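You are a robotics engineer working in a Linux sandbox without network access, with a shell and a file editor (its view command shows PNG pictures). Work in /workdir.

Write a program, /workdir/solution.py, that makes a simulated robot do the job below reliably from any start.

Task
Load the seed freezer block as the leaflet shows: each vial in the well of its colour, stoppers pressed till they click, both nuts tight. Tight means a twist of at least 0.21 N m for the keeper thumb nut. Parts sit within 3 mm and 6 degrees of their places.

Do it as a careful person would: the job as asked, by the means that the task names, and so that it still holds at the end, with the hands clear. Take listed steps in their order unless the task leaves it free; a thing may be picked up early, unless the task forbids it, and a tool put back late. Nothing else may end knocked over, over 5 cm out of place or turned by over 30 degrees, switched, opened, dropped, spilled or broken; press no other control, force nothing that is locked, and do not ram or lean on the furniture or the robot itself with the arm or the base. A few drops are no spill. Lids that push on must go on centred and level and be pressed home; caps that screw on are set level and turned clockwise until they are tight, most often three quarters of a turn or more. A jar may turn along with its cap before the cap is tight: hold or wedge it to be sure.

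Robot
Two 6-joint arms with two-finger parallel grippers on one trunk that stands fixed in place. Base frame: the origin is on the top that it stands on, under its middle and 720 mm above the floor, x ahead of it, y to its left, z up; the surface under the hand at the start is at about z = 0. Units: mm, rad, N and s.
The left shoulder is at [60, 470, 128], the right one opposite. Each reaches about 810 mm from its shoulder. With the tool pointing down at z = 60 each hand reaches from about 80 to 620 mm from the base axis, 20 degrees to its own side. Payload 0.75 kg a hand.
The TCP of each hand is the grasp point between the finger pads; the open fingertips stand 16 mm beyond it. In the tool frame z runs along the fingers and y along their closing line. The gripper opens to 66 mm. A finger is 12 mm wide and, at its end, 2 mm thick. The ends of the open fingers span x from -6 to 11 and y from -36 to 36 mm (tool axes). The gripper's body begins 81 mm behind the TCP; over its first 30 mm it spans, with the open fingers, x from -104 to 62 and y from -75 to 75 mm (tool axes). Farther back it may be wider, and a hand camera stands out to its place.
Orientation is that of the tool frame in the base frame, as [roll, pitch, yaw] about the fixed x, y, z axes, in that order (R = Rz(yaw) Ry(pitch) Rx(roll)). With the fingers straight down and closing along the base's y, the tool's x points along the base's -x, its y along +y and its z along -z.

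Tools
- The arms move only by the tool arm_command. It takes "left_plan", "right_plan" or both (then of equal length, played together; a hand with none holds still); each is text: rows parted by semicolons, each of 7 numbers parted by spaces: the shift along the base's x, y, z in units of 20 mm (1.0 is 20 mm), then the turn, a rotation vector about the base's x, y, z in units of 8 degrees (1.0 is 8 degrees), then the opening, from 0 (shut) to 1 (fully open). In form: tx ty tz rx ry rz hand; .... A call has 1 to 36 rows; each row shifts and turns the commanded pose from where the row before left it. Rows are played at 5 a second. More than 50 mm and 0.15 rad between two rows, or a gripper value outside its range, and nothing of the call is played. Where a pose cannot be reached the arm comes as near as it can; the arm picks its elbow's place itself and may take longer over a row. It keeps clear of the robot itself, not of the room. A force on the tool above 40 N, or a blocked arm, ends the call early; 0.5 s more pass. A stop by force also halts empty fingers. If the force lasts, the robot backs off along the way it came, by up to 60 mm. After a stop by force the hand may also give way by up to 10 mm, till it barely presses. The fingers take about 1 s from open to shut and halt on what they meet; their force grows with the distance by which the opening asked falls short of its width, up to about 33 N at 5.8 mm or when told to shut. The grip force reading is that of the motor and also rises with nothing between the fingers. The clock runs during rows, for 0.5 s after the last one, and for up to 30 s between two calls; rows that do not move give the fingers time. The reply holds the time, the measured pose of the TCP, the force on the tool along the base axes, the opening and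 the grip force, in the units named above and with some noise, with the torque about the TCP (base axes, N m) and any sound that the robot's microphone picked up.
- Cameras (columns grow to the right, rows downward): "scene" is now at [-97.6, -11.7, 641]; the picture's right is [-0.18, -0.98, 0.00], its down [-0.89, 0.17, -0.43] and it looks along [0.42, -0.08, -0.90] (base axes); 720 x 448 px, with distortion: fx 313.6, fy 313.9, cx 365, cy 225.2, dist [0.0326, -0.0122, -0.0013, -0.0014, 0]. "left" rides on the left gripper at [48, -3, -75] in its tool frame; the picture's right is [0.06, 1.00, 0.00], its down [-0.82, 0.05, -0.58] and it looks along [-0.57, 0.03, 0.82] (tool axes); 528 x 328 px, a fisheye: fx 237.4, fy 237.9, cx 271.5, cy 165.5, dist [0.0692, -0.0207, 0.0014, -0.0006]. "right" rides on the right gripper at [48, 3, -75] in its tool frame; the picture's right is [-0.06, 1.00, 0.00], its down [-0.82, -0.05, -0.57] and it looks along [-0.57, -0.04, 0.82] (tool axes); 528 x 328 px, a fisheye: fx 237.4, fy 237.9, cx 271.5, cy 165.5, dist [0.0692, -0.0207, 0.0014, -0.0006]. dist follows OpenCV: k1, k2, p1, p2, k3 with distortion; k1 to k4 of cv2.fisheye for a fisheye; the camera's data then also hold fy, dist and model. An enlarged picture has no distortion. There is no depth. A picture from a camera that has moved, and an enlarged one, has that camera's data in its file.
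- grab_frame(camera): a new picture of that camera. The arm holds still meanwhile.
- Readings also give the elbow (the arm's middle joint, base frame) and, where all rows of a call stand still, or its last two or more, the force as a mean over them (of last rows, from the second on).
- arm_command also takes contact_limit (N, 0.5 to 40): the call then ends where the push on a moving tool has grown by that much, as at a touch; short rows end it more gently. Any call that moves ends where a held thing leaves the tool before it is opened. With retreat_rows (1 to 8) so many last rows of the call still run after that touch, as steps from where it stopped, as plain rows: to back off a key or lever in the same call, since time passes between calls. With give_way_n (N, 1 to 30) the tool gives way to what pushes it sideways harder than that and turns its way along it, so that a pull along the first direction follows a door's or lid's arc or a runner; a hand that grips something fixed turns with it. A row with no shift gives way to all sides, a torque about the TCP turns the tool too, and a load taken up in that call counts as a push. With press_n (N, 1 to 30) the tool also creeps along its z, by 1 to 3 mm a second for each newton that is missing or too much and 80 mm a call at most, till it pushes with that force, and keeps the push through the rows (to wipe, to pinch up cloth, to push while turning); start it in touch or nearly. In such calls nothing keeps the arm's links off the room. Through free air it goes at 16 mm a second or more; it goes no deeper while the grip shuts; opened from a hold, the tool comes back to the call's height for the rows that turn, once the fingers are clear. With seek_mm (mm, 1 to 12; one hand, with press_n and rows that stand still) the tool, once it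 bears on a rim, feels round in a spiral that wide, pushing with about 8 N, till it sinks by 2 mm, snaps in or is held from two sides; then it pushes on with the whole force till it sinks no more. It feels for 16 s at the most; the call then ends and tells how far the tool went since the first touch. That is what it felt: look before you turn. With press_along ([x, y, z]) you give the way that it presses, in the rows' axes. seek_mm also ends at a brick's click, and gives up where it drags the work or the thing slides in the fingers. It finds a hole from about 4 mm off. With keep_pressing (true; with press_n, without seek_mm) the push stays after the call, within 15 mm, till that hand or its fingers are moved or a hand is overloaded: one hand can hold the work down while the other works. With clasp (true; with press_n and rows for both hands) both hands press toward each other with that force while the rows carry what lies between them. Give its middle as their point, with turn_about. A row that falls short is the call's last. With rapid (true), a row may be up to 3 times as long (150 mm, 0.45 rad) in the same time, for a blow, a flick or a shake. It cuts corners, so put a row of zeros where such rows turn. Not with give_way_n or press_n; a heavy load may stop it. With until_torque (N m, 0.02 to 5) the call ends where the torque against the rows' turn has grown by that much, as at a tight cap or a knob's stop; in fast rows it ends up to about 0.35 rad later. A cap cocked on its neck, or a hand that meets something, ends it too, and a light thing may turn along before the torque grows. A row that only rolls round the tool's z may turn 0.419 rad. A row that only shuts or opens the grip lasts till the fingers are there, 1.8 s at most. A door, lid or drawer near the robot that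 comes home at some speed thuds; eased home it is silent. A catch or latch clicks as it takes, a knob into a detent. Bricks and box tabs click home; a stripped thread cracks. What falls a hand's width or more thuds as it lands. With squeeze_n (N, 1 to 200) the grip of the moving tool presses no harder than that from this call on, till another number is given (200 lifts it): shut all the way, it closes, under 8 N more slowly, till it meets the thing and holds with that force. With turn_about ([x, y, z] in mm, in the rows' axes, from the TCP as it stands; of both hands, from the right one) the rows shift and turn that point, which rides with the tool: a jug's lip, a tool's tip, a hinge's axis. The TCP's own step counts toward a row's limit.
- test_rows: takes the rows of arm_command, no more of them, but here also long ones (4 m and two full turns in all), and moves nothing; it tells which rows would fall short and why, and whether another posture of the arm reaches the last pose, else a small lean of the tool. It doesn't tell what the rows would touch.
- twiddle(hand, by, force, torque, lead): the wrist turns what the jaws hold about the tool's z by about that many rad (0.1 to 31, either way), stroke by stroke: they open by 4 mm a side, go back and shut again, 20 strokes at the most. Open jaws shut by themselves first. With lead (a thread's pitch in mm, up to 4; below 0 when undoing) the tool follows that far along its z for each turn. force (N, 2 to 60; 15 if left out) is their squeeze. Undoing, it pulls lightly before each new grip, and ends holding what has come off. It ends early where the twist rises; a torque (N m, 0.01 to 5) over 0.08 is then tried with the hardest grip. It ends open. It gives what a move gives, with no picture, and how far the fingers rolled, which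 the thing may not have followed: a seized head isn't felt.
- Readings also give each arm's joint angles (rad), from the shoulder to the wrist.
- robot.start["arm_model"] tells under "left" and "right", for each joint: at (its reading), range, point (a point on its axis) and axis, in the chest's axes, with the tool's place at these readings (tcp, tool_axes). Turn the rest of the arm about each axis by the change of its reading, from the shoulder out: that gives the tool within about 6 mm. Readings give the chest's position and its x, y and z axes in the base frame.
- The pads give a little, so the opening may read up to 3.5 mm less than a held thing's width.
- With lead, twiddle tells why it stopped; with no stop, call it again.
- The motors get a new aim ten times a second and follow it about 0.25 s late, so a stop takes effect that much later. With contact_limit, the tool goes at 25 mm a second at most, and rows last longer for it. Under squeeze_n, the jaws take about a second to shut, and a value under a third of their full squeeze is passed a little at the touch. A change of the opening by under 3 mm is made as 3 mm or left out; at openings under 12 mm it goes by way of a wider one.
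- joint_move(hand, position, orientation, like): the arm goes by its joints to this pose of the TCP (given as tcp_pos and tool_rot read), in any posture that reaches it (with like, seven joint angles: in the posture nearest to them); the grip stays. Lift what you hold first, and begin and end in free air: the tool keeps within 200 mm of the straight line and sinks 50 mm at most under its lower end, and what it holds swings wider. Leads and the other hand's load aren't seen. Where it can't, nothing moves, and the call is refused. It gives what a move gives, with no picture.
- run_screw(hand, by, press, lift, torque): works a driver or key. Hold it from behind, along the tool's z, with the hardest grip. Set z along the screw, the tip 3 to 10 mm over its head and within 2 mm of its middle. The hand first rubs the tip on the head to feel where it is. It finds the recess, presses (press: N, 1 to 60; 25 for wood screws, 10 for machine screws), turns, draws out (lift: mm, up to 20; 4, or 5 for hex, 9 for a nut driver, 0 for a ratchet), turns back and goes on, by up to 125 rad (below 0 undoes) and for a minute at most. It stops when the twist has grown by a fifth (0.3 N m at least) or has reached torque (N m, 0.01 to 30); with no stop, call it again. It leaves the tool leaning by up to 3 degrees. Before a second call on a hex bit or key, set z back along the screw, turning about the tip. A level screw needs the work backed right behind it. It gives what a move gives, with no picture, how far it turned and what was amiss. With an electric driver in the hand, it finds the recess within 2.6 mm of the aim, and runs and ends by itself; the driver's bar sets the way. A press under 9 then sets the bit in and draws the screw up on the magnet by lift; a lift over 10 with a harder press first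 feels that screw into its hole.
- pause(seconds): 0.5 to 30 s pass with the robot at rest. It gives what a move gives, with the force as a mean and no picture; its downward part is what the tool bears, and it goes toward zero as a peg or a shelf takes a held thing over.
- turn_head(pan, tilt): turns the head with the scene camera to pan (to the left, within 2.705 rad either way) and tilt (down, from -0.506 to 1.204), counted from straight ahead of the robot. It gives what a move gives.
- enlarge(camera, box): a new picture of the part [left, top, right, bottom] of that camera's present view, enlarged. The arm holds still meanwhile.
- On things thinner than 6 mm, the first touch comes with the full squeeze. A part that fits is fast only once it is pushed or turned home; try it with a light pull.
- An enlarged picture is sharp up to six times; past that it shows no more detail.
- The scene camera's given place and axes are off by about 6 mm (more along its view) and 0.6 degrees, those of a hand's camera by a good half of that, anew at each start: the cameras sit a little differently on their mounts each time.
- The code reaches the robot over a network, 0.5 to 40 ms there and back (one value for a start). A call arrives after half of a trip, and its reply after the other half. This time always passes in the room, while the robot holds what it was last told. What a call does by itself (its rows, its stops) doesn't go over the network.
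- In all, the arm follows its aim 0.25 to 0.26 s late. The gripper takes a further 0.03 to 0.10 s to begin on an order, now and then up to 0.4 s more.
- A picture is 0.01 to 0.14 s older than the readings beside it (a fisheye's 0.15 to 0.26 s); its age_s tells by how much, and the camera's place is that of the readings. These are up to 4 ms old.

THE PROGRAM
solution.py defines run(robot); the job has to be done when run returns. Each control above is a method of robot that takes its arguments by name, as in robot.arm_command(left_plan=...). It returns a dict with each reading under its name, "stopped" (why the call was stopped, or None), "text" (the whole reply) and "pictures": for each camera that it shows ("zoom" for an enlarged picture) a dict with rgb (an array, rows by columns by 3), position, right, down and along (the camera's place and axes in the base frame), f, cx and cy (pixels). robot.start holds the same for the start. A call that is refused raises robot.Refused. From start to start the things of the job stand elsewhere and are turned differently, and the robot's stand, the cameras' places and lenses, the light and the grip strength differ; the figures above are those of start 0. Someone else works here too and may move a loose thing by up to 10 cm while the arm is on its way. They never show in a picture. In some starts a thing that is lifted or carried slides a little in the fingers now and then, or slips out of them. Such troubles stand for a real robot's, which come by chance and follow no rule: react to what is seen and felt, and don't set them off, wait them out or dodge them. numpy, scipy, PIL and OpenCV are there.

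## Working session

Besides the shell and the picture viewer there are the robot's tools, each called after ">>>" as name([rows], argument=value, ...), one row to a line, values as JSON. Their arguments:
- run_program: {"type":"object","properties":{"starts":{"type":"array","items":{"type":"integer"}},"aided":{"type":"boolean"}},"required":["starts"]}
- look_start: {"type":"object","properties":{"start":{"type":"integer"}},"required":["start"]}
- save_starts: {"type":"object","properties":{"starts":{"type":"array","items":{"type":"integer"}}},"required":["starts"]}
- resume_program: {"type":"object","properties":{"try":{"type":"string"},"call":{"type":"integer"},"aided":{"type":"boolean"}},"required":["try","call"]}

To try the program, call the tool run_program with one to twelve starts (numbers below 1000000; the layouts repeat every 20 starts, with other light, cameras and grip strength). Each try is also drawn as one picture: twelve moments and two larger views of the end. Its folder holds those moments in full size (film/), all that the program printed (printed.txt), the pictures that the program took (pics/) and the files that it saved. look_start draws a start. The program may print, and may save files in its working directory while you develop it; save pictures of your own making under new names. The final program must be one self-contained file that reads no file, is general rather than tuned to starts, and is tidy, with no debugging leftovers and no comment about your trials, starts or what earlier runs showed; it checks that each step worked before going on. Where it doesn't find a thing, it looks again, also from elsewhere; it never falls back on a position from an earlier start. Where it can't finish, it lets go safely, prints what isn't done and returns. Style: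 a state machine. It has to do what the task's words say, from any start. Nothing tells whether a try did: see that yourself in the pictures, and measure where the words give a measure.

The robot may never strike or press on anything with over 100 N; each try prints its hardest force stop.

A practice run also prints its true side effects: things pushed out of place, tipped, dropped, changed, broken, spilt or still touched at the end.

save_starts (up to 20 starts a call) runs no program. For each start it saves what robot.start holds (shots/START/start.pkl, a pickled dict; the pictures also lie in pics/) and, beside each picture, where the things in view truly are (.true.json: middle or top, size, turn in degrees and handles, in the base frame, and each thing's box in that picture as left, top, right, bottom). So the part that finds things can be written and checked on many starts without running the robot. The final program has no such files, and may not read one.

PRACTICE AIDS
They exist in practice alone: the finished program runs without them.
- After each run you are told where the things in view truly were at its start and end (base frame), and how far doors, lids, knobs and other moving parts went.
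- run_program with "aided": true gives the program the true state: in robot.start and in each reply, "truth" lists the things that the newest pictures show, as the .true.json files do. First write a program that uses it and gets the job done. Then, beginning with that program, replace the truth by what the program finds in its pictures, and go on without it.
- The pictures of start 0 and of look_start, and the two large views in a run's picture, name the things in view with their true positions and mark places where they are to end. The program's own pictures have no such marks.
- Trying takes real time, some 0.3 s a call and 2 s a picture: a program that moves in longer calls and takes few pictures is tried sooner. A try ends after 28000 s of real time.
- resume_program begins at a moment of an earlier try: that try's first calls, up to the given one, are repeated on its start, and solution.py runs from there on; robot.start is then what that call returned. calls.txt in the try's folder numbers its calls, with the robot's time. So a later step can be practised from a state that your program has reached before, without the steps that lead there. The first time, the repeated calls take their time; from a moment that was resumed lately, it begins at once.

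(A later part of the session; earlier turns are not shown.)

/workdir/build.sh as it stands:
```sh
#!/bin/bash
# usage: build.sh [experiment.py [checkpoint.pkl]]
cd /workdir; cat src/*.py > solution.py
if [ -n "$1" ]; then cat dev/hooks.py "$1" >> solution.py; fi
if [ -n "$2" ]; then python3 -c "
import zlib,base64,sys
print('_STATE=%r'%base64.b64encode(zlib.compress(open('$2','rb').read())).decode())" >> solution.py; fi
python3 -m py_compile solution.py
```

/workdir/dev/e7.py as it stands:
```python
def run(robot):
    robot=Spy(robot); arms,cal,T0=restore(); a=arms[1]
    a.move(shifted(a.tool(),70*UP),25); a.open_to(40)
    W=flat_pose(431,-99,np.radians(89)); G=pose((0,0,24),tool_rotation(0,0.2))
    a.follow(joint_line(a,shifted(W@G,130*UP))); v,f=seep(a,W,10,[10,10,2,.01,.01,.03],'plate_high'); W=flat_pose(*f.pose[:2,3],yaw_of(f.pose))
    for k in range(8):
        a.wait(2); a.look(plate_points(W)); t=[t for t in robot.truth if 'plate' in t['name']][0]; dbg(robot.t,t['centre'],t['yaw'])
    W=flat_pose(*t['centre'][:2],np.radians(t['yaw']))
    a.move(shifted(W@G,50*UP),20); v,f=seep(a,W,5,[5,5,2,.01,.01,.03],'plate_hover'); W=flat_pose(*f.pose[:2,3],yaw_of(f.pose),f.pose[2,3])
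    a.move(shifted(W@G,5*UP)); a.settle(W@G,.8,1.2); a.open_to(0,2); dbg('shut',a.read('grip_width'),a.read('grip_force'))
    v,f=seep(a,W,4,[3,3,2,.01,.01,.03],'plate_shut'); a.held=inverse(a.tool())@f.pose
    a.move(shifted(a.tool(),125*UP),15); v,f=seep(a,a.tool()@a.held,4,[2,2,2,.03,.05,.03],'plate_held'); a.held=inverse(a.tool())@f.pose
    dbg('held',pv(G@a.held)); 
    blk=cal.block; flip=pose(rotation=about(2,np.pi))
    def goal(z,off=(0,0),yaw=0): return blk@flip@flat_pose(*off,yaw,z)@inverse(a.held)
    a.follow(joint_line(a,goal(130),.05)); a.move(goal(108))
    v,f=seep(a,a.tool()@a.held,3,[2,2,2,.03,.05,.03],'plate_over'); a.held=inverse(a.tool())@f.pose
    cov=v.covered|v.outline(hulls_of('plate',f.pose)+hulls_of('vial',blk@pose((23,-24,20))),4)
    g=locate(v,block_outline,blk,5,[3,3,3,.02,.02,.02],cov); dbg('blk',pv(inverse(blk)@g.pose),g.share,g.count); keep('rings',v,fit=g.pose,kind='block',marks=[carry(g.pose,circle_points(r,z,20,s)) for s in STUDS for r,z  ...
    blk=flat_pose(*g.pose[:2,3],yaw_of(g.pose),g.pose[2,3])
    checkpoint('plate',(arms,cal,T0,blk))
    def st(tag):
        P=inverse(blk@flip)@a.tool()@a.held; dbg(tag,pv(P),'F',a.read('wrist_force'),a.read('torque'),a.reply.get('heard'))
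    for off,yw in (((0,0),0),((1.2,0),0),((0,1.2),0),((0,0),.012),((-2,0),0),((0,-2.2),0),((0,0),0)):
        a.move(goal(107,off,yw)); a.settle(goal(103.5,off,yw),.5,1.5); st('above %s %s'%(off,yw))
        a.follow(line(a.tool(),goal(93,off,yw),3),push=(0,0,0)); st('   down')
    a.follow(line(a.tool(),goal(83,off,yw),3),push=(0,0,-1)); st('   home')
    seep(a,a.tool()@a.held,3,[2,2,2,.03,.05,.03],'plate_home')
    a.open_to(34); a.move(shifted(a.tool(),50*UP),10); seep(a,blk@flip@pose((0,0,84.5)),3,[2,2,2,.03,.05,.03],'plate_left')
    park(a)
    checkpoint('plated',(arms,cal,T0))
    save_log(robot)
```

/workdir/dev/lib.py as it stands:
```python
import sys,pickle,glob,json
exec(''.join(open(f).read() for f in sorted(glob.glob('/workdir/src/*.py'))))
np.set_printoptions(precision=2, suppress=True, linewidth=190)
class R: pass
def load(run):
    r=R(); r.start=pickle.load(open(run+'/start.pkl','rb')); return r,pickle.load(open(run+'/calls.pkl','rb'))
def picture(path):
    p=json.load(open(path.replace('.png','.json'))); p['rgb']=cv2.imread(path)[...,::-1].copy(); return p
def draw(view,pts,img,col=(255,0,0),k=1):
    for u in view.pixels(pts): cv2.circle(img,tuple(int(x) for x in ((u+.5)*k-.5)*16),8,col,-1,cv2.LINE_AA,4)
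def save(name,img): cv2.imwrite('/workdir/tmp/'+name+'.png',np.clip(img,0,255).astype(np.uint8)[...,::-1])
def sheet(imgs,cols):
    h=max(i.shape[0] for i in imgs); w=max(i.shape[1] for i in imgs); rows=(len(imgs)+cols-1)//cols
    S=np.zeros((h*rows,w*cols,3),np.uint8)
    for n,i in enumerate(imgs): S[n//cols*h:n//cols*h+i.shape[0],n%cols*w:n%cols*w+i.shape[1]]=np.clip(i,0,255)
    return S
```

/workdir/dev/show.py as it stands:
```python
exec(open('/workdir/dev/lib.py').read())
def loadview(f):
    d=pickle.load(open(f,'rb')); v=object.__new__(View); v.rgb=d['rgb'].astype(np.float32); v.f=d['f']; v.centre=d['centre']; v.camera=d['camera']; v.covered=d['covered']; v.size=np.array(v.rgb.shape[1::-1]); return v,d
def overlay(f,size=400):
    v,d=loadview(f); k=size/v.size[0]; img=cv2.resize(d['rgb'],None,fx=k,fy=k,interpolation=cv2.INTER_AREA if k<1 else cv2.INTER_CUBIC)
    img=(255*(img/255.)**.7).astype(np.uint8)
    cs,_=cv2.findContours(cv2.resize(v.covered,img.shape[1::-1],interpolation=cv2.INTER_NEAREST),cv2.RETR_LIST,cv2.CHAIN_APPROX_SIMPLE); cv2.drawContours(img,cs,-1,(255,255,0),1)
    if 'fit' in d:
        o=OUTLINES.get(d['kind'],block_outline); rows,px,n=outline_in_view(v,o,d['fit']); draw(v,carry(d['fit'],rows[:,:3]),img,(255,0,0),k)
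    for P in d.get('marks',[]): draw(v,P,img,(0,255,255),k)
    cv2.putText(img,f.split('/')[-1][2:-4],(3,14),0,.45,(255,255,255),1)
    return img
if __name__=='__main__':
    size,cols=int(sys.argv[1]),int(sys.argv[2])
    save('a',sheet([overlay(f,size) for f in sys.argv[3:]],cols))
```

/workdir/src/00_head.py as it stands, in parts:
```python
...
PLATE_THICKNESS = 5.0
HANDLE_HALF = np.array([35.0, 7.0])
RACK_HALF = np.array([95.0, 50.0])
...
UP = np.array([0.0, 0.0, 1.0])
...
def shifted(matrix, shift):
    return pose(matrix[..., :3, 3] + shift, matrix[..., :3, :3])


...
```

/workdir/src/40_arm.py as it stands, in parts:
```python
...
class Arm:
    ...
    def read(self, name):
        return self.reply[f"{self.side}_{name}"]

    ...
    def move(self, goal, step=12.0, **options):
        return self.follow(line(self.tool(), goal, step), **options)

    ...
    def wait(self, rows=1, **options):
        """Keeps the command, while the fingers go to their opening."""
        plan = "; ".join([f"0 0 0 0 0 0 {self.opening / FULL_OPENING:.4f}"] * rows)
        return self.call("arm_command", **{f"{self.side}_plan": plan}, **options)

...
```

```bash
cd /workdir && cat runs/016*/dbg.txt | tr -s ' '; python3 dev/show.py 440 4 runs/016_start1/v_*.pkl; ls runs/016*/ck*
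```

```text
[146] plate_high [-0.15 -3.55 -2.02 -0.35 -0.33 0.16] 0.99 201
[148] 204.5 [431.0, -99.0, 12.0] 89.0
[150] 205.5 [431.0, -99.0, 12.0] 89.0
[152] 206.4 [431.0, -99.0, 12.0] 89.0
[154] 207.3 [431.0, -99.0, 12.0] 89.0
[156] 208.3 [431.0, -99.0, 12.0] 89.0
[158] 209.2 [431.0, -99.0, 12.0] 89.0
[160] 210.1 [431.0, -99.0, 12.0] 89.0
[162] 211.1 [431.0, -99.0, 12.0] 89.0
[164] plate_hover [-3.95 -0.94 -2.37 -0.19 0.02 0.14] 0.72 138
[170] shut 9.6 30.3
[171] plate_shut [-2.74 2.71 0.56 -0.23 -0.07 -1.03] 0.57 58
[173] plate_held [-1.37 -0.26 0.16 0.27 -0.5 -0.21] 0.63 64
[173] held [-4.74 -0.5 0.31 -0.17 -0.61 -1.86]
[176] plate_over [-0.15 0.05 -0.08 -0.03 0.08 0.02] 0.61 62
[176] blk [ 0.62 -0.6 -0.34 -0.38 -0. 0.22] 0.6457142857142857 113
[179] above (0, 0) 0 [ 0.1 0.35 103.18 0.11 -0.06 0.13] F [13.1, 26.5, 1.9] [-0.24, 0.04, 0.07] None
[180] down [ 0.24 0.11 98.39 -0.27 -0.42 -0.04] F [11.1, 22.7, 3.8] [-0.53, 0.16, 0.05] None
[185] above (1.2, 0) 0 [ 1.24 0.06 104.3 -0.06 0.05 0.09] F [-2.1, -3.3, -9.0] [0.4, -0.03, -0.08] None
[186] down [ 1.81 -1.01 95.17 -0.16 -0.35 0.27] F [11.6, 22.1, 5.2] [-0.6, 0.05, 0.08] None
[192] above (0, 1.2) 0 [ 0.01 1.68 102.09 0. -0.12 -0.11] F [-6.0, -8.1, -3.4] [0.28, -0.19, -0.08] None
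[193] STOPPED arm_command stopped in row 5 (right hand): the held thing left the tool; the commanded pose is now the measured one
[193] down [-1.83 2.44 91.68 0.32 0.18 -0.03] F [-6.1, -9.4, -3.7] [0.12, -0.24, -0.06] None
[198] above (0, 0) 0.012 [ -0.11 0.47 103.16 0.27 0.02 0.96] F [6.1, 13.1, -0.9] [0.35, -0.06, 0.0] None
[199] down [-0.34 0.23 93.56 0.22 -0.04 0.57] F [12.4, 21.7, 3.2] [-0.23, 0.21, 0.04] None
[201] above (-2, 0) 0 [ -2.11 0.02 104.3 -0.06 -0.01 -0.13] F [14.4, 25.9, 3.7] [-0.29, 0.03, 0.04] None
[202] down [-1.35 -0.26 93.79 -0.17 -0.24 -0.12] F [6.6, 11.1, 3.8] [-0.21, 0.25, 0.0] None
[207] above (0, -2.2) 0 [ 0.44 -2.03 102.27 0.22 0.12 0.03] F [11.5, 22.7, 3.2] [-0.25, 0.22, 0.02] None
[208] down [-0.05 -2.07 91.88 0.1 0.06 -0.08] F [10.5, 21.1, 2.7] [-0.29, 0.19, 0.01] None
[214] above (0, 0) 0 [ -1.01 0.35 103. 0.1 0.17 0.02] F [-9.4, -20.4, -5.4] [0.29, -0.13, -0.11] None
[215] down [ 0.93 0.59 93.69 -0.17 -0.13 0.16] F [4.1, 4.2, 5.0] [-0.31, 0.14, 0.0] None
[216] home [ 0.75 1.24 80.58 0.1 0.06 0.18] F [-0.7, 0.1, 4.2] [-0.24, 0.02, -0.04] None
[217] plate_home [-0.31 2.99 -0.28 0.77 -0.47 -0.09] 0.43 33
[220] plate_left [-3.57 0.33 3.91 1.15 0.39 -0.23] 0.42 72
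runs/016_start1/ck_plate_176.pkl
runs/016_start1/ck_plated_221.pkl
```

View /workdir/tmp/a.png

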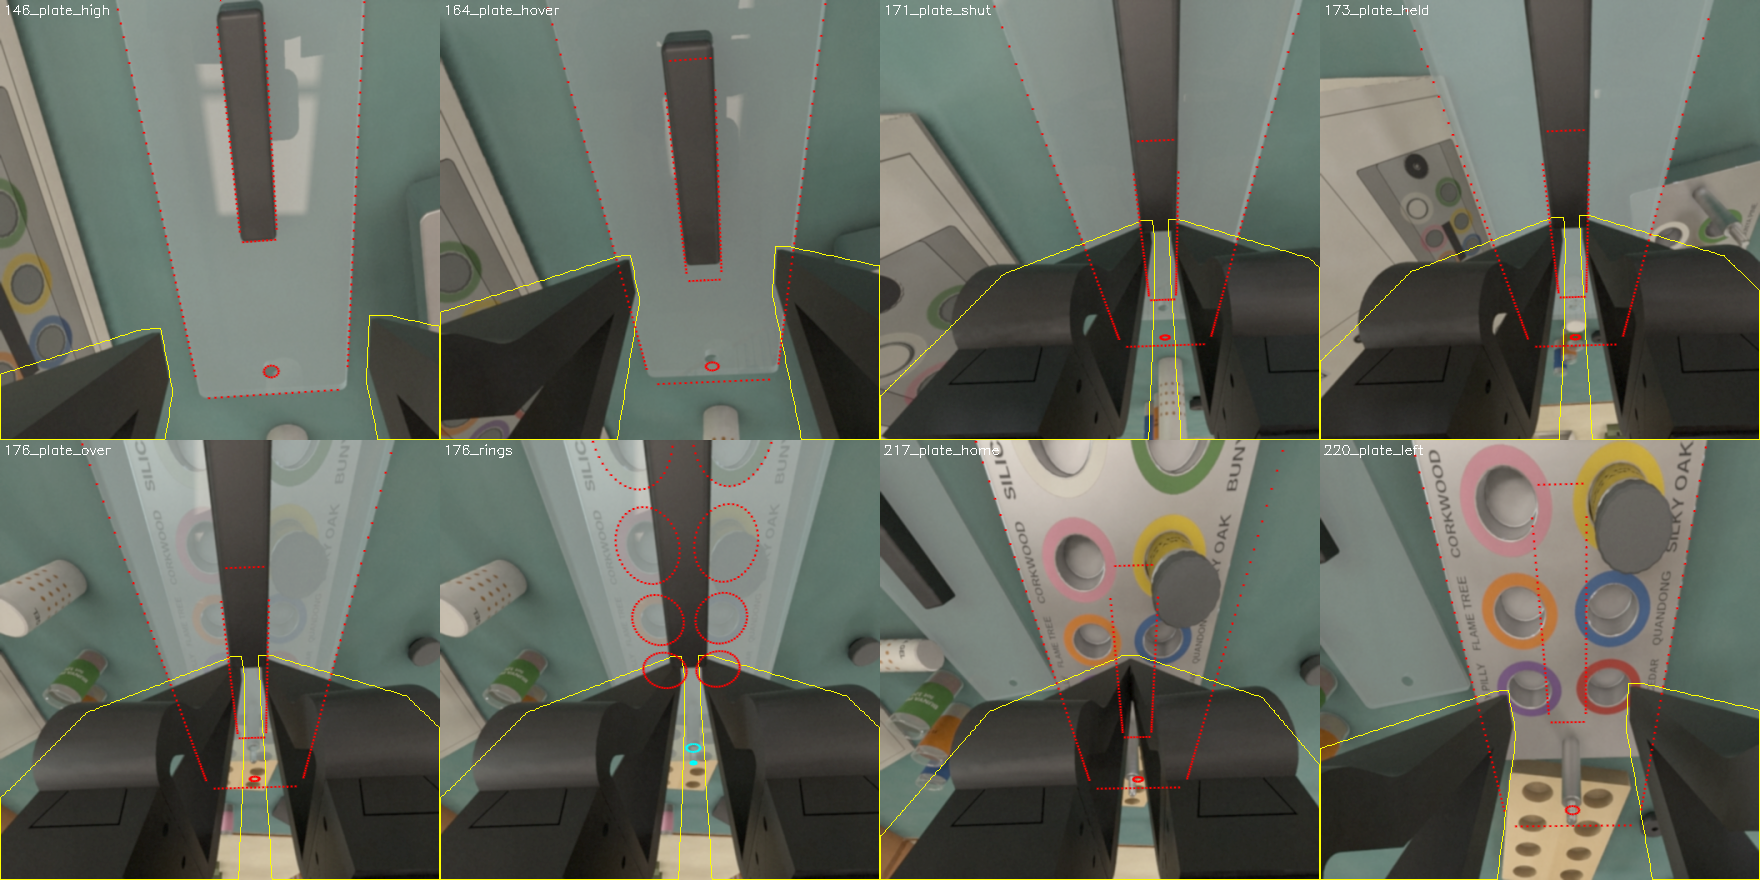

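```bash
cd /workdir && python3 - <<'EOF'
s=open('/workdir/dev/e7.py').read()
a=s.index("    for k in range(8):"); b=s.index("    a.move(shifted(W@G,50*UP),20);")
blk=s[a:b]
s=s[:a]+"    a.move(shifted(W@G,50*UP),20)\n"+blk+s[b:]
s=s.replace("a.wait(2); a.look","a.wait(1); a.look")
s=s.replace("    for off,yw in (((0,0),0),((1.2,0),0),((0,1.2),0),((0,0),.012),((-2,0),0),((0,-2.2),0),((0,0),0)):","    for off,yw in (((0,0),0),):")
open('/workdir/dev/e7.py','w').write(s)
EOF
sed -i 's/^HANDLE_HALF = np.array(\[35.0, 7.0\])/HANDLE_HALF = np.array([35.0, 6.0])/' src/00_head.py; ./build.sh dev/e7.py runs/014_start1/ck_pressed_142.pkl
```

```text
(no output)
```

>>> resume_program(try="014_start1", call=142, aided=true)

```text
start 1: the program ran to its end; ended at 240 s after 44 calls; force stops 0; side effects: none; picture: runs/017_start1/film.png
truly, at the start (base frame, mm): seed freezer block middle [292.0, 41.0, 50.0], turned -79.0 degrees; seed vial middle [66.0, 309.0, 31.0], turned 163.0 degrees; seed vial middle [466.0, 238.0, 31.0], turned 131.0 degrees; seed vial middle [383.0, 329.0, 31.0], turned 84.0 degrees; seed vial middle [433.0, 141.0, 31.0], turned -2.0 degrees; seed vial middle [143.0, 160.0, 31.0], turned -109.0 degrees; seed vial middle [445.0, 187.0, 31.0], turned 68.0 degrees; seed vial middle [264.0, 487.0, 31.0], turned 171.0 degrees; silica gel cartridge middle [429.0, 66.0, 36.0], turned -144.0 degrees; keeper plate middle [431.0, -99.0, 12.0], turned 89.0 degrees; stopper middle [118.0, 72.0, 10.0], turned -9.0 degrees; stopper middle [289.0, -370.0, 10.0], turned 23.0 degrees; stopper middle [23.0, -311.0, 10.0], turned -18.0 degrees; stopper middle [289.0, -204.0, 10.0], turned -128.0 degrees; stopper middle [292.0, -307.0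, 10.0], turned -174.0 degrees; stopper middle [129.0, -205.0, 10.0], turned 106.0 degrees
truly, at the end (base frame, mm): seed freezer block middle [292.0, 41.0, 50.0], turned -79.0 degrees; seed vial middle [66.0, 309.0, 31.0], turned 163.0 degrees; seed vial middle [466.0, 238.0, 31.0], turned 131.0 degrees; seed vial middle [272.0, 13.0, 41.0], turned 42.0 degrees; seed vial middle [433.0, 141.0, 31.0], turned -2.0 degrees; seed vial middle [143.0, 160.0, 31.0], turned -109.0 degrees; seed vial middle [445.0, 187.0, 31.0], turned 68.0 degrees; seed vial middle [264.0, 487.0, 31.0], turned 171.0 degrees; silica gel cartridge middle [429.0, 66.0, 36.0], turned -144.0 degrees; keeper plate middle [291.0, 40.0, 96.0], turned 101.0 degrees; stopper middle [118.0, 72.0, 10.0], turned -9.0 degrees; stopper middle [289.0, -370.0, 10.0], turned 23.0 degrees; stopper middle [23.0, -311.0, 10.0], turned -18.0 degrees; stopper middle [272.0, 13.0, 74.0], turned -110.0 degrees; stopper middle [292.0, -307.0, 10.0], turned -174.0 degrees; stopper middle [129.0, -205.0, 10.0], turned 106.0 degrees
```

```bash
cd /workdir && cat runs/017*/dbg.txt | tr -s ' '; python3 dev/show.py 440 4 runs/017_start1/v_*.pkl; ls runs/017*/ck*
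```

```text
[146] plate_high [-0.41 -3.6 -1.48 1.87 -0.24 0.17] 0.77 157
[149] 206.1 [419.0, -151.0, 12.0] 89.0
[151] 206.8 [419.0, -151.0, 12.0] 89.0
[153] 207.6 [419.0, -151.0, 12.0] 89.0
[155] 208.3 [419.0, -151.0, 12.0] 89.0
[157] 209.0 [419.0, -151.0, 12.0] 89.0
[159] 209.8 [419.0, -151.0, 12.0] 89.0
[161] 210.5 [419.0, -151.0, 12.0] 89.0
[163] 211.2 [419.0, -151.0, 12.0] 89.0
[165] plate_hover [-0.62 -3.03 -2.09 1.56 -0.19 0.21] 0.73 138
[170] shut 13.2 31.0
[171] plate_shut [ 4.32 -0.09 0.22 1.21 0.1 0.21] 0.82 94
[173] plate_held [ 0.03 -0.03 0.01 -0.16 -0.19 -0.02] 0.78 88
[173] held [ 2.68 -0.12 0.05 1.22 -0.07 0.35]
[176] plate_over [-0.07 0.02 0.04 -0.03 0.04 0.02] 0.82 94
[176] blk [ 0.63 -0.25 0.09 -0.02 -0.25 0.06] 0.7853403141361257 150
[179] above (0, 0) 0 [ -0.21 0.17 104.28 -0.18 -0.19 0.03] F [12.5, 24.5, 1.3] [-0.31, 0.1, -0.01] None
[180] down [-0.79 0.49 98.7 -0.24 -0.58 0.1 ] F [-1.5, -2.4, 5.6] [-0.21, 0.12, 0.08] None
[181] home [ 0.25 0.8 87.53 -0.57 -0.64 0.17] F [1.8, 2.7, 4.3] [-0.16, 0.14, 0.03] None
[182] plate_home [-0.12 -0.12 -0. -0.16 0.91 -0.09] 0.87 102
[185] plate_left [-2.1 0.15 -0.37 1.18 -0.35 0.1 ] 0.69 127
runs/017_start1/ck_plate_176.pkl
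runs/017_start1/ck_plated_186.pkl
```

View /workdir/tmp/a.png

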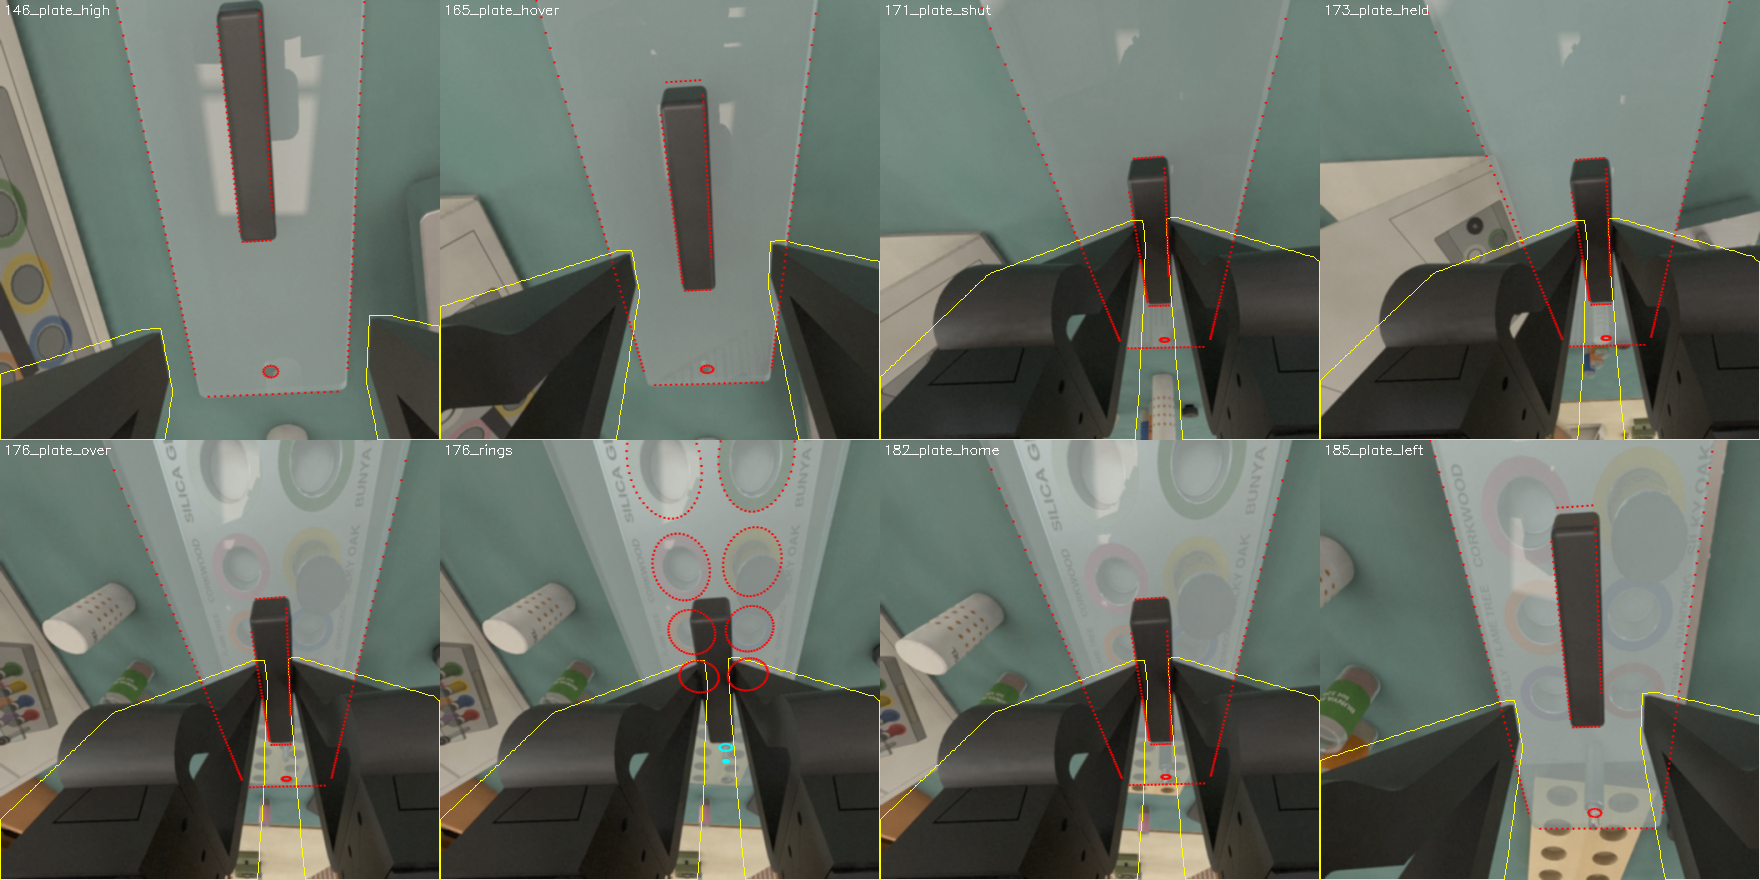

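```bash
cd /workdir && ls -la . src dev && cat build.sh
```

```text
.:
total 104
drwxr-xr-x 10 agent agent  4096 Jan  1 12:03 .
drwxr-xr-x 22 root  root   4096 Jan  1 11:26 ..
drwxr-xr-x  2 agent agent  4096 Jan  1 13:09 __pycache__
-rwxr-xr-x  1 agent agent   360 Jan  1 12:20 build.sh
drwxr-xr-x  2 agent agent  4096 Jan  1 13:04 dev
drwxr-xr-x  2 agent agent  4096 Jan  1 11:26 pics
drwxr-xr-x 22 agent agent  4096 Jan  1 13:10 runs
drwxr-xr-x 22 agent agent  4096 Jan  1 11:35 shots
-rw-r--r--  1 agent agent 54225 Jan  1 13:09 solution.py
drwxr-xr-x  2 agent agent  4096 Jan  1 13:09 src
drwxr-xr-x  3 agent agent  4096 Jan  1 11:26 start0
drwxr-xr-x  2 agent agent  4096 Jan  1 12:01 tmp

dev:
total 96
drwxr-xr-x  2 agent agent 4096 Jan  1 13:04 .
drwxr-xr-x 10 agent agent 4096 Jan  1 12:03 ..
-rw-r--r--  1 agent agent 1080 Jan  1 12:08 an1.py
-rw-r--r--  1 agent agent 1280 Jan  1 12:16 an2.py
-rw-r--r--  1 agent agent 1980 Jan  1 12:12 an3.py
-rw-r--r--  1 agent agent 1994 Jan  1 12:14 an3b.py
-rw-r--r--  1 agent agent 1142 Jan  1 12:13 an4.py
-rw-r--r--  1 agent agent  579 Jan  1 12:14 an5.py
-rw-r--r--  1 agent agent  449 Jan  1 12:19 an6.py
-rw-r--r--  1 agent agent 2250 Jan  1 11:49 base0.py
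-rw-r--r--  1 agent agent 1301 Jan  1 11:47 cam0.py
-rw-r--r--  1 agent agent 1682 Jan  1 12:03 e1.py
-rw-r--r--  1 agent agent  643 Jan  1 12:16 e2.py
-rw-r--r--  1 agent agent 1103 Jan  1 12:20 e3.py
-rw-r--r--  1 agent agent 1869 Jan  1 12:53 e4.py
-rw-r--r--  1 agent agent 3286 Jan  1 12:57 e5.py
-rw-r--r--  1 agent agent  931 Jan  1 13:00 e6.py
-rw-r--r--  1 agent agent 2539 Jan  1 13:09 e7.py
-rw-r--r--  1 agent agent 4576 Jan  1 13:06 hooks.py
-rw-r--r--  1 agent agent  435 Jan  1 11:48 kin0.py
-rw-r--r--  1 agent agent  983 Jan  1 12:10 lib.py
-rw-r--r--  1 agent agent 3093 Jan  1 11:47 ring0.py
-rw-r--r--  1 agent agent 1111 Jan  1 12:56 show.py

src:
total 52
drwxr-xr-x  2 agent agent  4096 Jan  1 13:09 .
drwxr-xr-x 10 agent agent  4096 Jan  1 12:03 ..
-rw-r--r--  1 agent agent  4644 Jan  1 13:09 00_head.py
-rw-r--r--  1 agent agent  3563 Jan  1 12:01 10_kin.py
-rw-r--r--  1 agent agent  3566 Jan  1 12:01 20_view.py
-rw-r--r--  1 agent agent 10556 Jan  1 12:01 30_edges.py
-rw-r--r--  1 agent agent  7366 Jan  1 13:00 40_arm.py
-rw-r--r--  1 agent agent  4893 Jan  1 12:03 45_calib.py
#!/bin/bash
# usage: build.sh [experiment.py [checkpoint.pkl]]
cd /workdir; cat src/*.py > solution.py
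if [ -n "$1" ]; then cat dev/hooks.py "$1" >> solution.py; fi
if [ -n "$2" ]; then python3 -c "
import zlib,base64,sys
print('_STATE=%r'%base64.b64encode(zlib.compress(open('$2','rb').read())).decode())" >> solution.py; fi
python3 -m py_compile solution.py
```

```bash
cd /workdir && cat src/00_head.py src/10_kin.py src/20_view.py
```

```text
"""Loads the seed freezer block in the order of its leaflet.

The scene camera finds the things. Each arm calibrates itself on the coloured
rings of the block, and its hand camera then guides every grasp and every fit.
A state machine (class Job) moves one part at a time and checks it in place.

Units are mm, rad, N and s. A pose is a 4 x 4 matrix in the base frame.
"""
from dataclasses import dataclass, field

import cv2
import numpy as np
from scipy import ndimage
from scipy.spatial.transform import Rotation

# ---------------------------------------------------------------- the parts

BLOCK_HALF = np.array([127.0, 58.0])
BLOCK_TOP = 30.0
WELL_FLOOR = 10.0
RING_RADIUS = 19.5
WELLS = {"purple": (-69, 24), "orange": (-23, 24), "pink": (23, 24), "white": (69, 24),
         "red": (-69, -24), "blue": (-23, -24), "yellow": (23, -24), "green": (69, -24)}
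PRINTED = {"purple": (100, 65, 120), "orange": (205, 105, 45), "pink": (200, 120, 135),
           "white": (205, 200, 185), "red": (165, 50, 45), "blue": (56, 84, 130),
           "yellow": (205, 165, 48), "green": (72, 115, 58)}
STUDS = ((-112.0, 0.0), (112.0, 0.0))
STUD_SHOULDER = 84.5
STUD_TOP = 99.5
VIAL_HEIGHT = 62.0
LABEL_SPAN = (18.0, 54.0)
PLATE_HALF = np.array([127.0, 39.0])
PLATE_THICKNESS = 5.0
HANDLE_HALF = np.array([35.0, 6.0])
RACK_HALF = np.array([95.0, 50.0])
RACK_TOP = 20.0

# Round parts as stacks of cylinders: (radius, lower end, upper end).
SHAPES = {"vial": ((12.0, 0.0, VIAL_HEIGHT),),
          "cartridge": ((12.0, 0.0, 72.5),),
          "stopper": ((8.7, 0.0, 9.0), (12.8, 9.0, 19.0)),
          "nut": ((7.0, 0.0, 5.0), (14.0, 5.0, 15.0))}
HEIGHTS = {"plate": 23.0, **{kind: shape[-1][2] for kind, shape in SHAPES.items()}}

UP = np.array([0.0, 0.0, 1.0])


class Trouble(Exception):
    """A step went wrong in a way that a fresh look and a new attempt may mend."""


# ---------------------------------------------------------------- geometry

def turn(vector):
    """Rotation matrices from rotation vectors."""
    return Rotation.from_rotvec(vector).as_matrix()


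def turn_vector(matrix):
    return Rotation.from_matrix(matrix).as_rotvec()


def about(axis, angle):
    """Rotation matrices about the x (0), y (1) or z (2) axis, for any array of angles."""
    angle = np.asarray(angle, float)
    i, j = (axis + 1) % 3, (axis + 2) % 3
    matrix = np.zeros(angle.shape + (3, 3))
    matrix[..., axis, axis] = 1
    matrix[..., i, i] = matrix[..., j, j] = np.cos(angle)
    matrix[..., j, i] = np.sin(angle)
    matrix[..., i, j] = -np.sin(angle)
    return matrix


def pose(position=(0, 0, 0), rotation=np.eye(3)):
    position, rotation = np.asarray(position, float), np.asarray(rotation, float)
    matrix = np.zeros(np.broadcast_shapes(position.shape[:-1], rotation.shape[:-2]) + (4, 4))
    matrix[..., :3, :3] = rotation
    matrix[..., :3, 3] = position
    matrix[..., 3, 3] = 1
    return matrix


def flat_pose(x, y, yaw=0.0, z=0.0):
    return pose((x, y, z), about(2, yaw))


def small_pose(six):
    """The pose of a shift followed by a rotation vector."""
    return pose(six[..., :3], turn(six[..., 3:]))


def pose_vector(matrix):
    return np.concatenate([matrix[..., :3, 3], turn_vector(matrix[..., :3, :3])], -1)


def inverse(matrix):
    return np.linalg.inv(matrix)


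def carry(matrix, points):
    """Points of a body in the frame that its pose is given in."""
    return np.asarray(points, float) @ np.swapaxes(matrix[..., :3, :3], -1, -2) + (
        matrix[..., None, :3, 3] if matrix.ndim > 2 else matrix[:3, 3])


def shifted(matrix, shift):
    return pose(matrix[..., :3, 3] + shift, matrix[..., :3, :3])


def unit(vectors):
    return vectors / (np.linalg.norm(vectors, axis=-1, keepdims=True) + 1e-12)


def wrap(angle):
    return (angle + np.pi) % (2 * np.pi) - np.pi


def yaw_of(matrix):
    return np.arctan2(matrix[1, 0], matrix[0, 0])


def lean_of(matrix):
    """The angle between a body's axis and the vertical."""
    return np.arccos(np.clip(matrix[2, 2], -1, 1))


def tool_rotation(yaw, tilt):
    """Fingers down, then tilted about their closing line to point along the heading yaw."""
    return about(2, yaw) @ about(1, np.pi - np.asarray(tilt, float))


def line(start, end, step=10.0):
    """Poses along the straight way from one pose (left out) to another."""
    shift = end[:3, 3] - start[:3, 3]
    spin = turn_vector(end[:3, :3] @ start[:3, :3].T)
    count = max(1, int(np.ceil(max(np.linalg.norm(shift), 200 * np.linalg.norm(spin)) / step)))
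    share = np.arange(1, count + 1)[:, None] / count
    return pose(start[:3, 3] + share * shift, turn(share * spin) @ start[:3, :3])


# ---------------------------------------------------------------- kinematics

class Kinematics:
    """An arm with the joints waist, shoulder, elbow, forearm roll, wrist pitch and wrist roll.

    The shoulder's angle counts from the vertical, and the elbow's from the stretched arm.
    """

    LOWEST = np.array([-2.2, -1.55, 0.45, -1.4, 0.3, -2.85])
    HIGHEST = np.array([2.2, 1.36, 2.8, 1.4, 2.12, 2.85])

    def __init__(self, model, chest):
        points = np.array(model["point"], float)
        self.shoulder = points[1] + [0, 0, chest[2]]
        self.upper = np.linalg.norm(points[3] - points[1])
        self.fore = np.linalg.norm(points[5] - points[3])
        self.hand = np.linalg.norm(np.array(model["tcp"]) - points[5])

    def links(self, q):
        """The places of the elbow and the wrist, and the pose of the tool."""
        a, b, c, d, e, f = np.moveaxis(np.asarray(q, float), -1, 0)
        waist = about(2, a)
        forearm = waist @ about(1, b + c)
        elbow = self.shoulder + self.upper * (waist @ about(1, b))[..., 2]
        wrist = elbow + self.fore * forearm[..., 2]
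        tool = forearm @ about(2, d) @ about(1, e) @ about(2, f)
        return elbow, wrist, pose(wrist + self.hand * tool[..., 2], tool)

    def tool(self, q):
        return self.links(q)[2]

    def joints(self, tool):
        """Joint angles for tool poses; a pose too far away gives a stretched elbow."""
        rotation = tool[..., :3, :3]
        x, y, z = np.moveaxis(tool[..., :3, 3] - self.hand * rotation[..., 2] - self.shoulder, -1, 0)
        a, out = np.arctan2(y, x), np.hypot(x, y)
        bend = (out ** 2 + z ** 2 - self.upper ** 2 - self.fore ** 2) / (2 * self.upper * self.fore)
        c = np.arccos(np.clip(bend, -1, 1))
        b = np.arctan2(out, z) - np.arctan2(self.fore * np.sin(c), self.upper + self.fore * np.cos(c))
        rest = np.swapaxes(about(2, a) @ about(1, b + c), -1, -2) @ rotation
        return np.stack([a, b, c, np.arctan2(rest[..., 1, 2], rest[..., 0, 2]),
                         np.arccos(np.clip(rest[..., 2, 2], -1, 1)),
                         np.arctan2(rest[..., 2, 1], -rest[..., 2, 0])], -1)

    def slack(self, q):
        """How far the joints are from the ends of their working range."""
        return np.minimum(q - self.LOWEST, self.HIGHEST - q).min(-1)

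    def axes(self, q):
        """The direction of each joint's axis and a point on it."""
        q = np.asarray(q, float)
        elbow, wrist, tool = self.links(q)
        waist = about(2, q[..., 0])
        forearm = waist @ about(1, q[..., 1] + q[..., 2])
        shoulder = np.broadcast_to(self.shoulder, wrist.shape)
        directions = [waist[..., 2], waist[..., 1], waist[..., 1], forearm[..., 2],
                      (forearm @ about(2, q[..., 3]))[..., 1], tool[..., :3, 2]]
        return np.stack(directions, -2), np.stack([shoulder, shoulder, elbow, wrist, wrist, wrist], -2)

    def torques(self, q, point, force):
        """The joint torques (N m) of a force at a point of the tool."""
        directions, points = self.axes(q)
        return (np.cross(point[..., None, :] - points, force) * directions).sum(-1) / 1000

    def weight_torques(self, q):
        elbow, wrist, tool = self.links(q)
        hand = tool[..., :3, 3] + tool[..., :3, :3] @ np.array([-15.0, 0.0, -110.0])
        return (self.torques(q, hand, -9 * UP)
                + self.torques(q, (elbow + wrist) / 2, -9 * UP) * [0, 1, 1, 0, 0, 0]
                + self.torques(q, (elbow + self.shoulder) / 2, -8 * UP) * [0, 1, 0, 0, 0, 0])


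# ---------------------------------------------------------------- pictures

def camera_pose(picture):
    axes = np.column_stack([picture["right"], picture["down"], picture["along"]])
    u, _, v = np.linalg.svd(axes)
    return pose(picture["position"], u @ v)


def lens_pixels(picture, local):
    """Where points, given in a camera's axes, lie in its whole (not enlarged) picture."""
    x, y, z = np.moveaxis(np.asarray(local, float), -1, 0)
    k, side = picture["dist"], np.hypot(x, y) + 1e-9
    if picture["model"] == "fisheye":
        angle = np.arctan2(side, z)
        scale = angle * (1 + k[0] * angle ** 2 + k[1] * angle ** 4) / side
    else:
        slope = np.minimum(side / np.maximum(z, 1e-3), 1.6)
        scale = slope * (1 + k[0] * slope ** 2 + k[1] * slope ** 4) / side
    return np.stack([picture["cx"] + picture["f"] * scale * x, picture["cy"] + picture["fy"] * scale * y], -1)


def box_around(picture, local, margin=4):
    """The part of a camera's picture that holds some points, for an enlargement."""
    pixels = lens_pixels(picture, local)
    size = np.array(picture["rgb"].shape[1::-1])
    low = np.clip(pixels.min(0) - margin, 0, size - 60)
    high = np.clip(pixels.max(0) + margin, low + 60, size)
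    return [int(v) for v in (*low, *high)]


def sample(image, pixels):
    shape = pixels.shape[:-1]
    if not pixels.size:
        return np.zeros(shape + image.shape[2:], image.dtype)
    grid = pixels.reshape(-1, shape[-1], 2).astype(np.float32)
    values = cv2.remap(image, grid[..., 0], grid[..., 1], cv2.INTER_LINEAR, borderMode=cv2.BORDER_REPLICATE)
    return values.reshape(shape + image.shape[2:])


def chroma(rgb):
    """Colour without brightness: the logarithms of red and of blue against green."""
    logs = np.log(np.asarray(rgb, np.float32) + 8)
    return np.stack([logs[..., 0] - logs[..., 1], logs[..., 2] - logs[..., 1]], -1)


class View:
    """An enlarged picture, which has no distortion, and the pose of its camera."""

    def __init__(self, picture, camera):
        self.rgb = cv2.GaussianBlur(picture["rgb"].astype(np.float32), (0, 0), 0.8)
        self.f, self.centre = picture["f"], np.array([picture["cx"], picture["cy"]]) - 0.5
        self.size = np.array(self.rgb.shape[1::-1])
        self.camera = camera
        self.covered = np.zeros(self.rgb.shape[:2], np.uint8)

    @property
    def eye(self):
        return self.camera[:3, 3]

    def local(self, points):
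        return (np.asarray(points, float) - self.eye) @ self.camera[:3, :3]

    def pixels(self, points):
        local = self.local(points)
        return self.centre + self.f * local[..., :2] / np.maximum(local[..., 2:], 1.0)

    def inside(self, pixels, margin=3):
        return ((pixels > margin) & (pixels < self.size - 1 - margin)).all(-1)

    def colours(self, points):
        return sample(self.rgb, self.pixels(points))

    def outline(self, hulls, grow=0):
        """A mask of convex bodies, each given by points of its hull."""
        mask = np.zeros_like(self.covered)
        for hull in hulls:
            if (self.local(hull)[:, 2] > 3).all():
                pixels = np.clip(self.pixels(hull), -20000, 20000)
                cv2.fillConvexPoly(mask, cv2.convexHull(pixels.round().astype(np.int32)), 1)
        return cv2.dilate(mask, np.ones((2 * grow + 1,) * 2, np.uint8)) if grow else mask

    def shows(self, pixels, covered):
        column, row = np.moveaxis(np.clip(pixels.round(), 0, self.size - 1).astype(int), -1, 0)
        return self.inside(pixels) & (covered[row, column] == 0)
```

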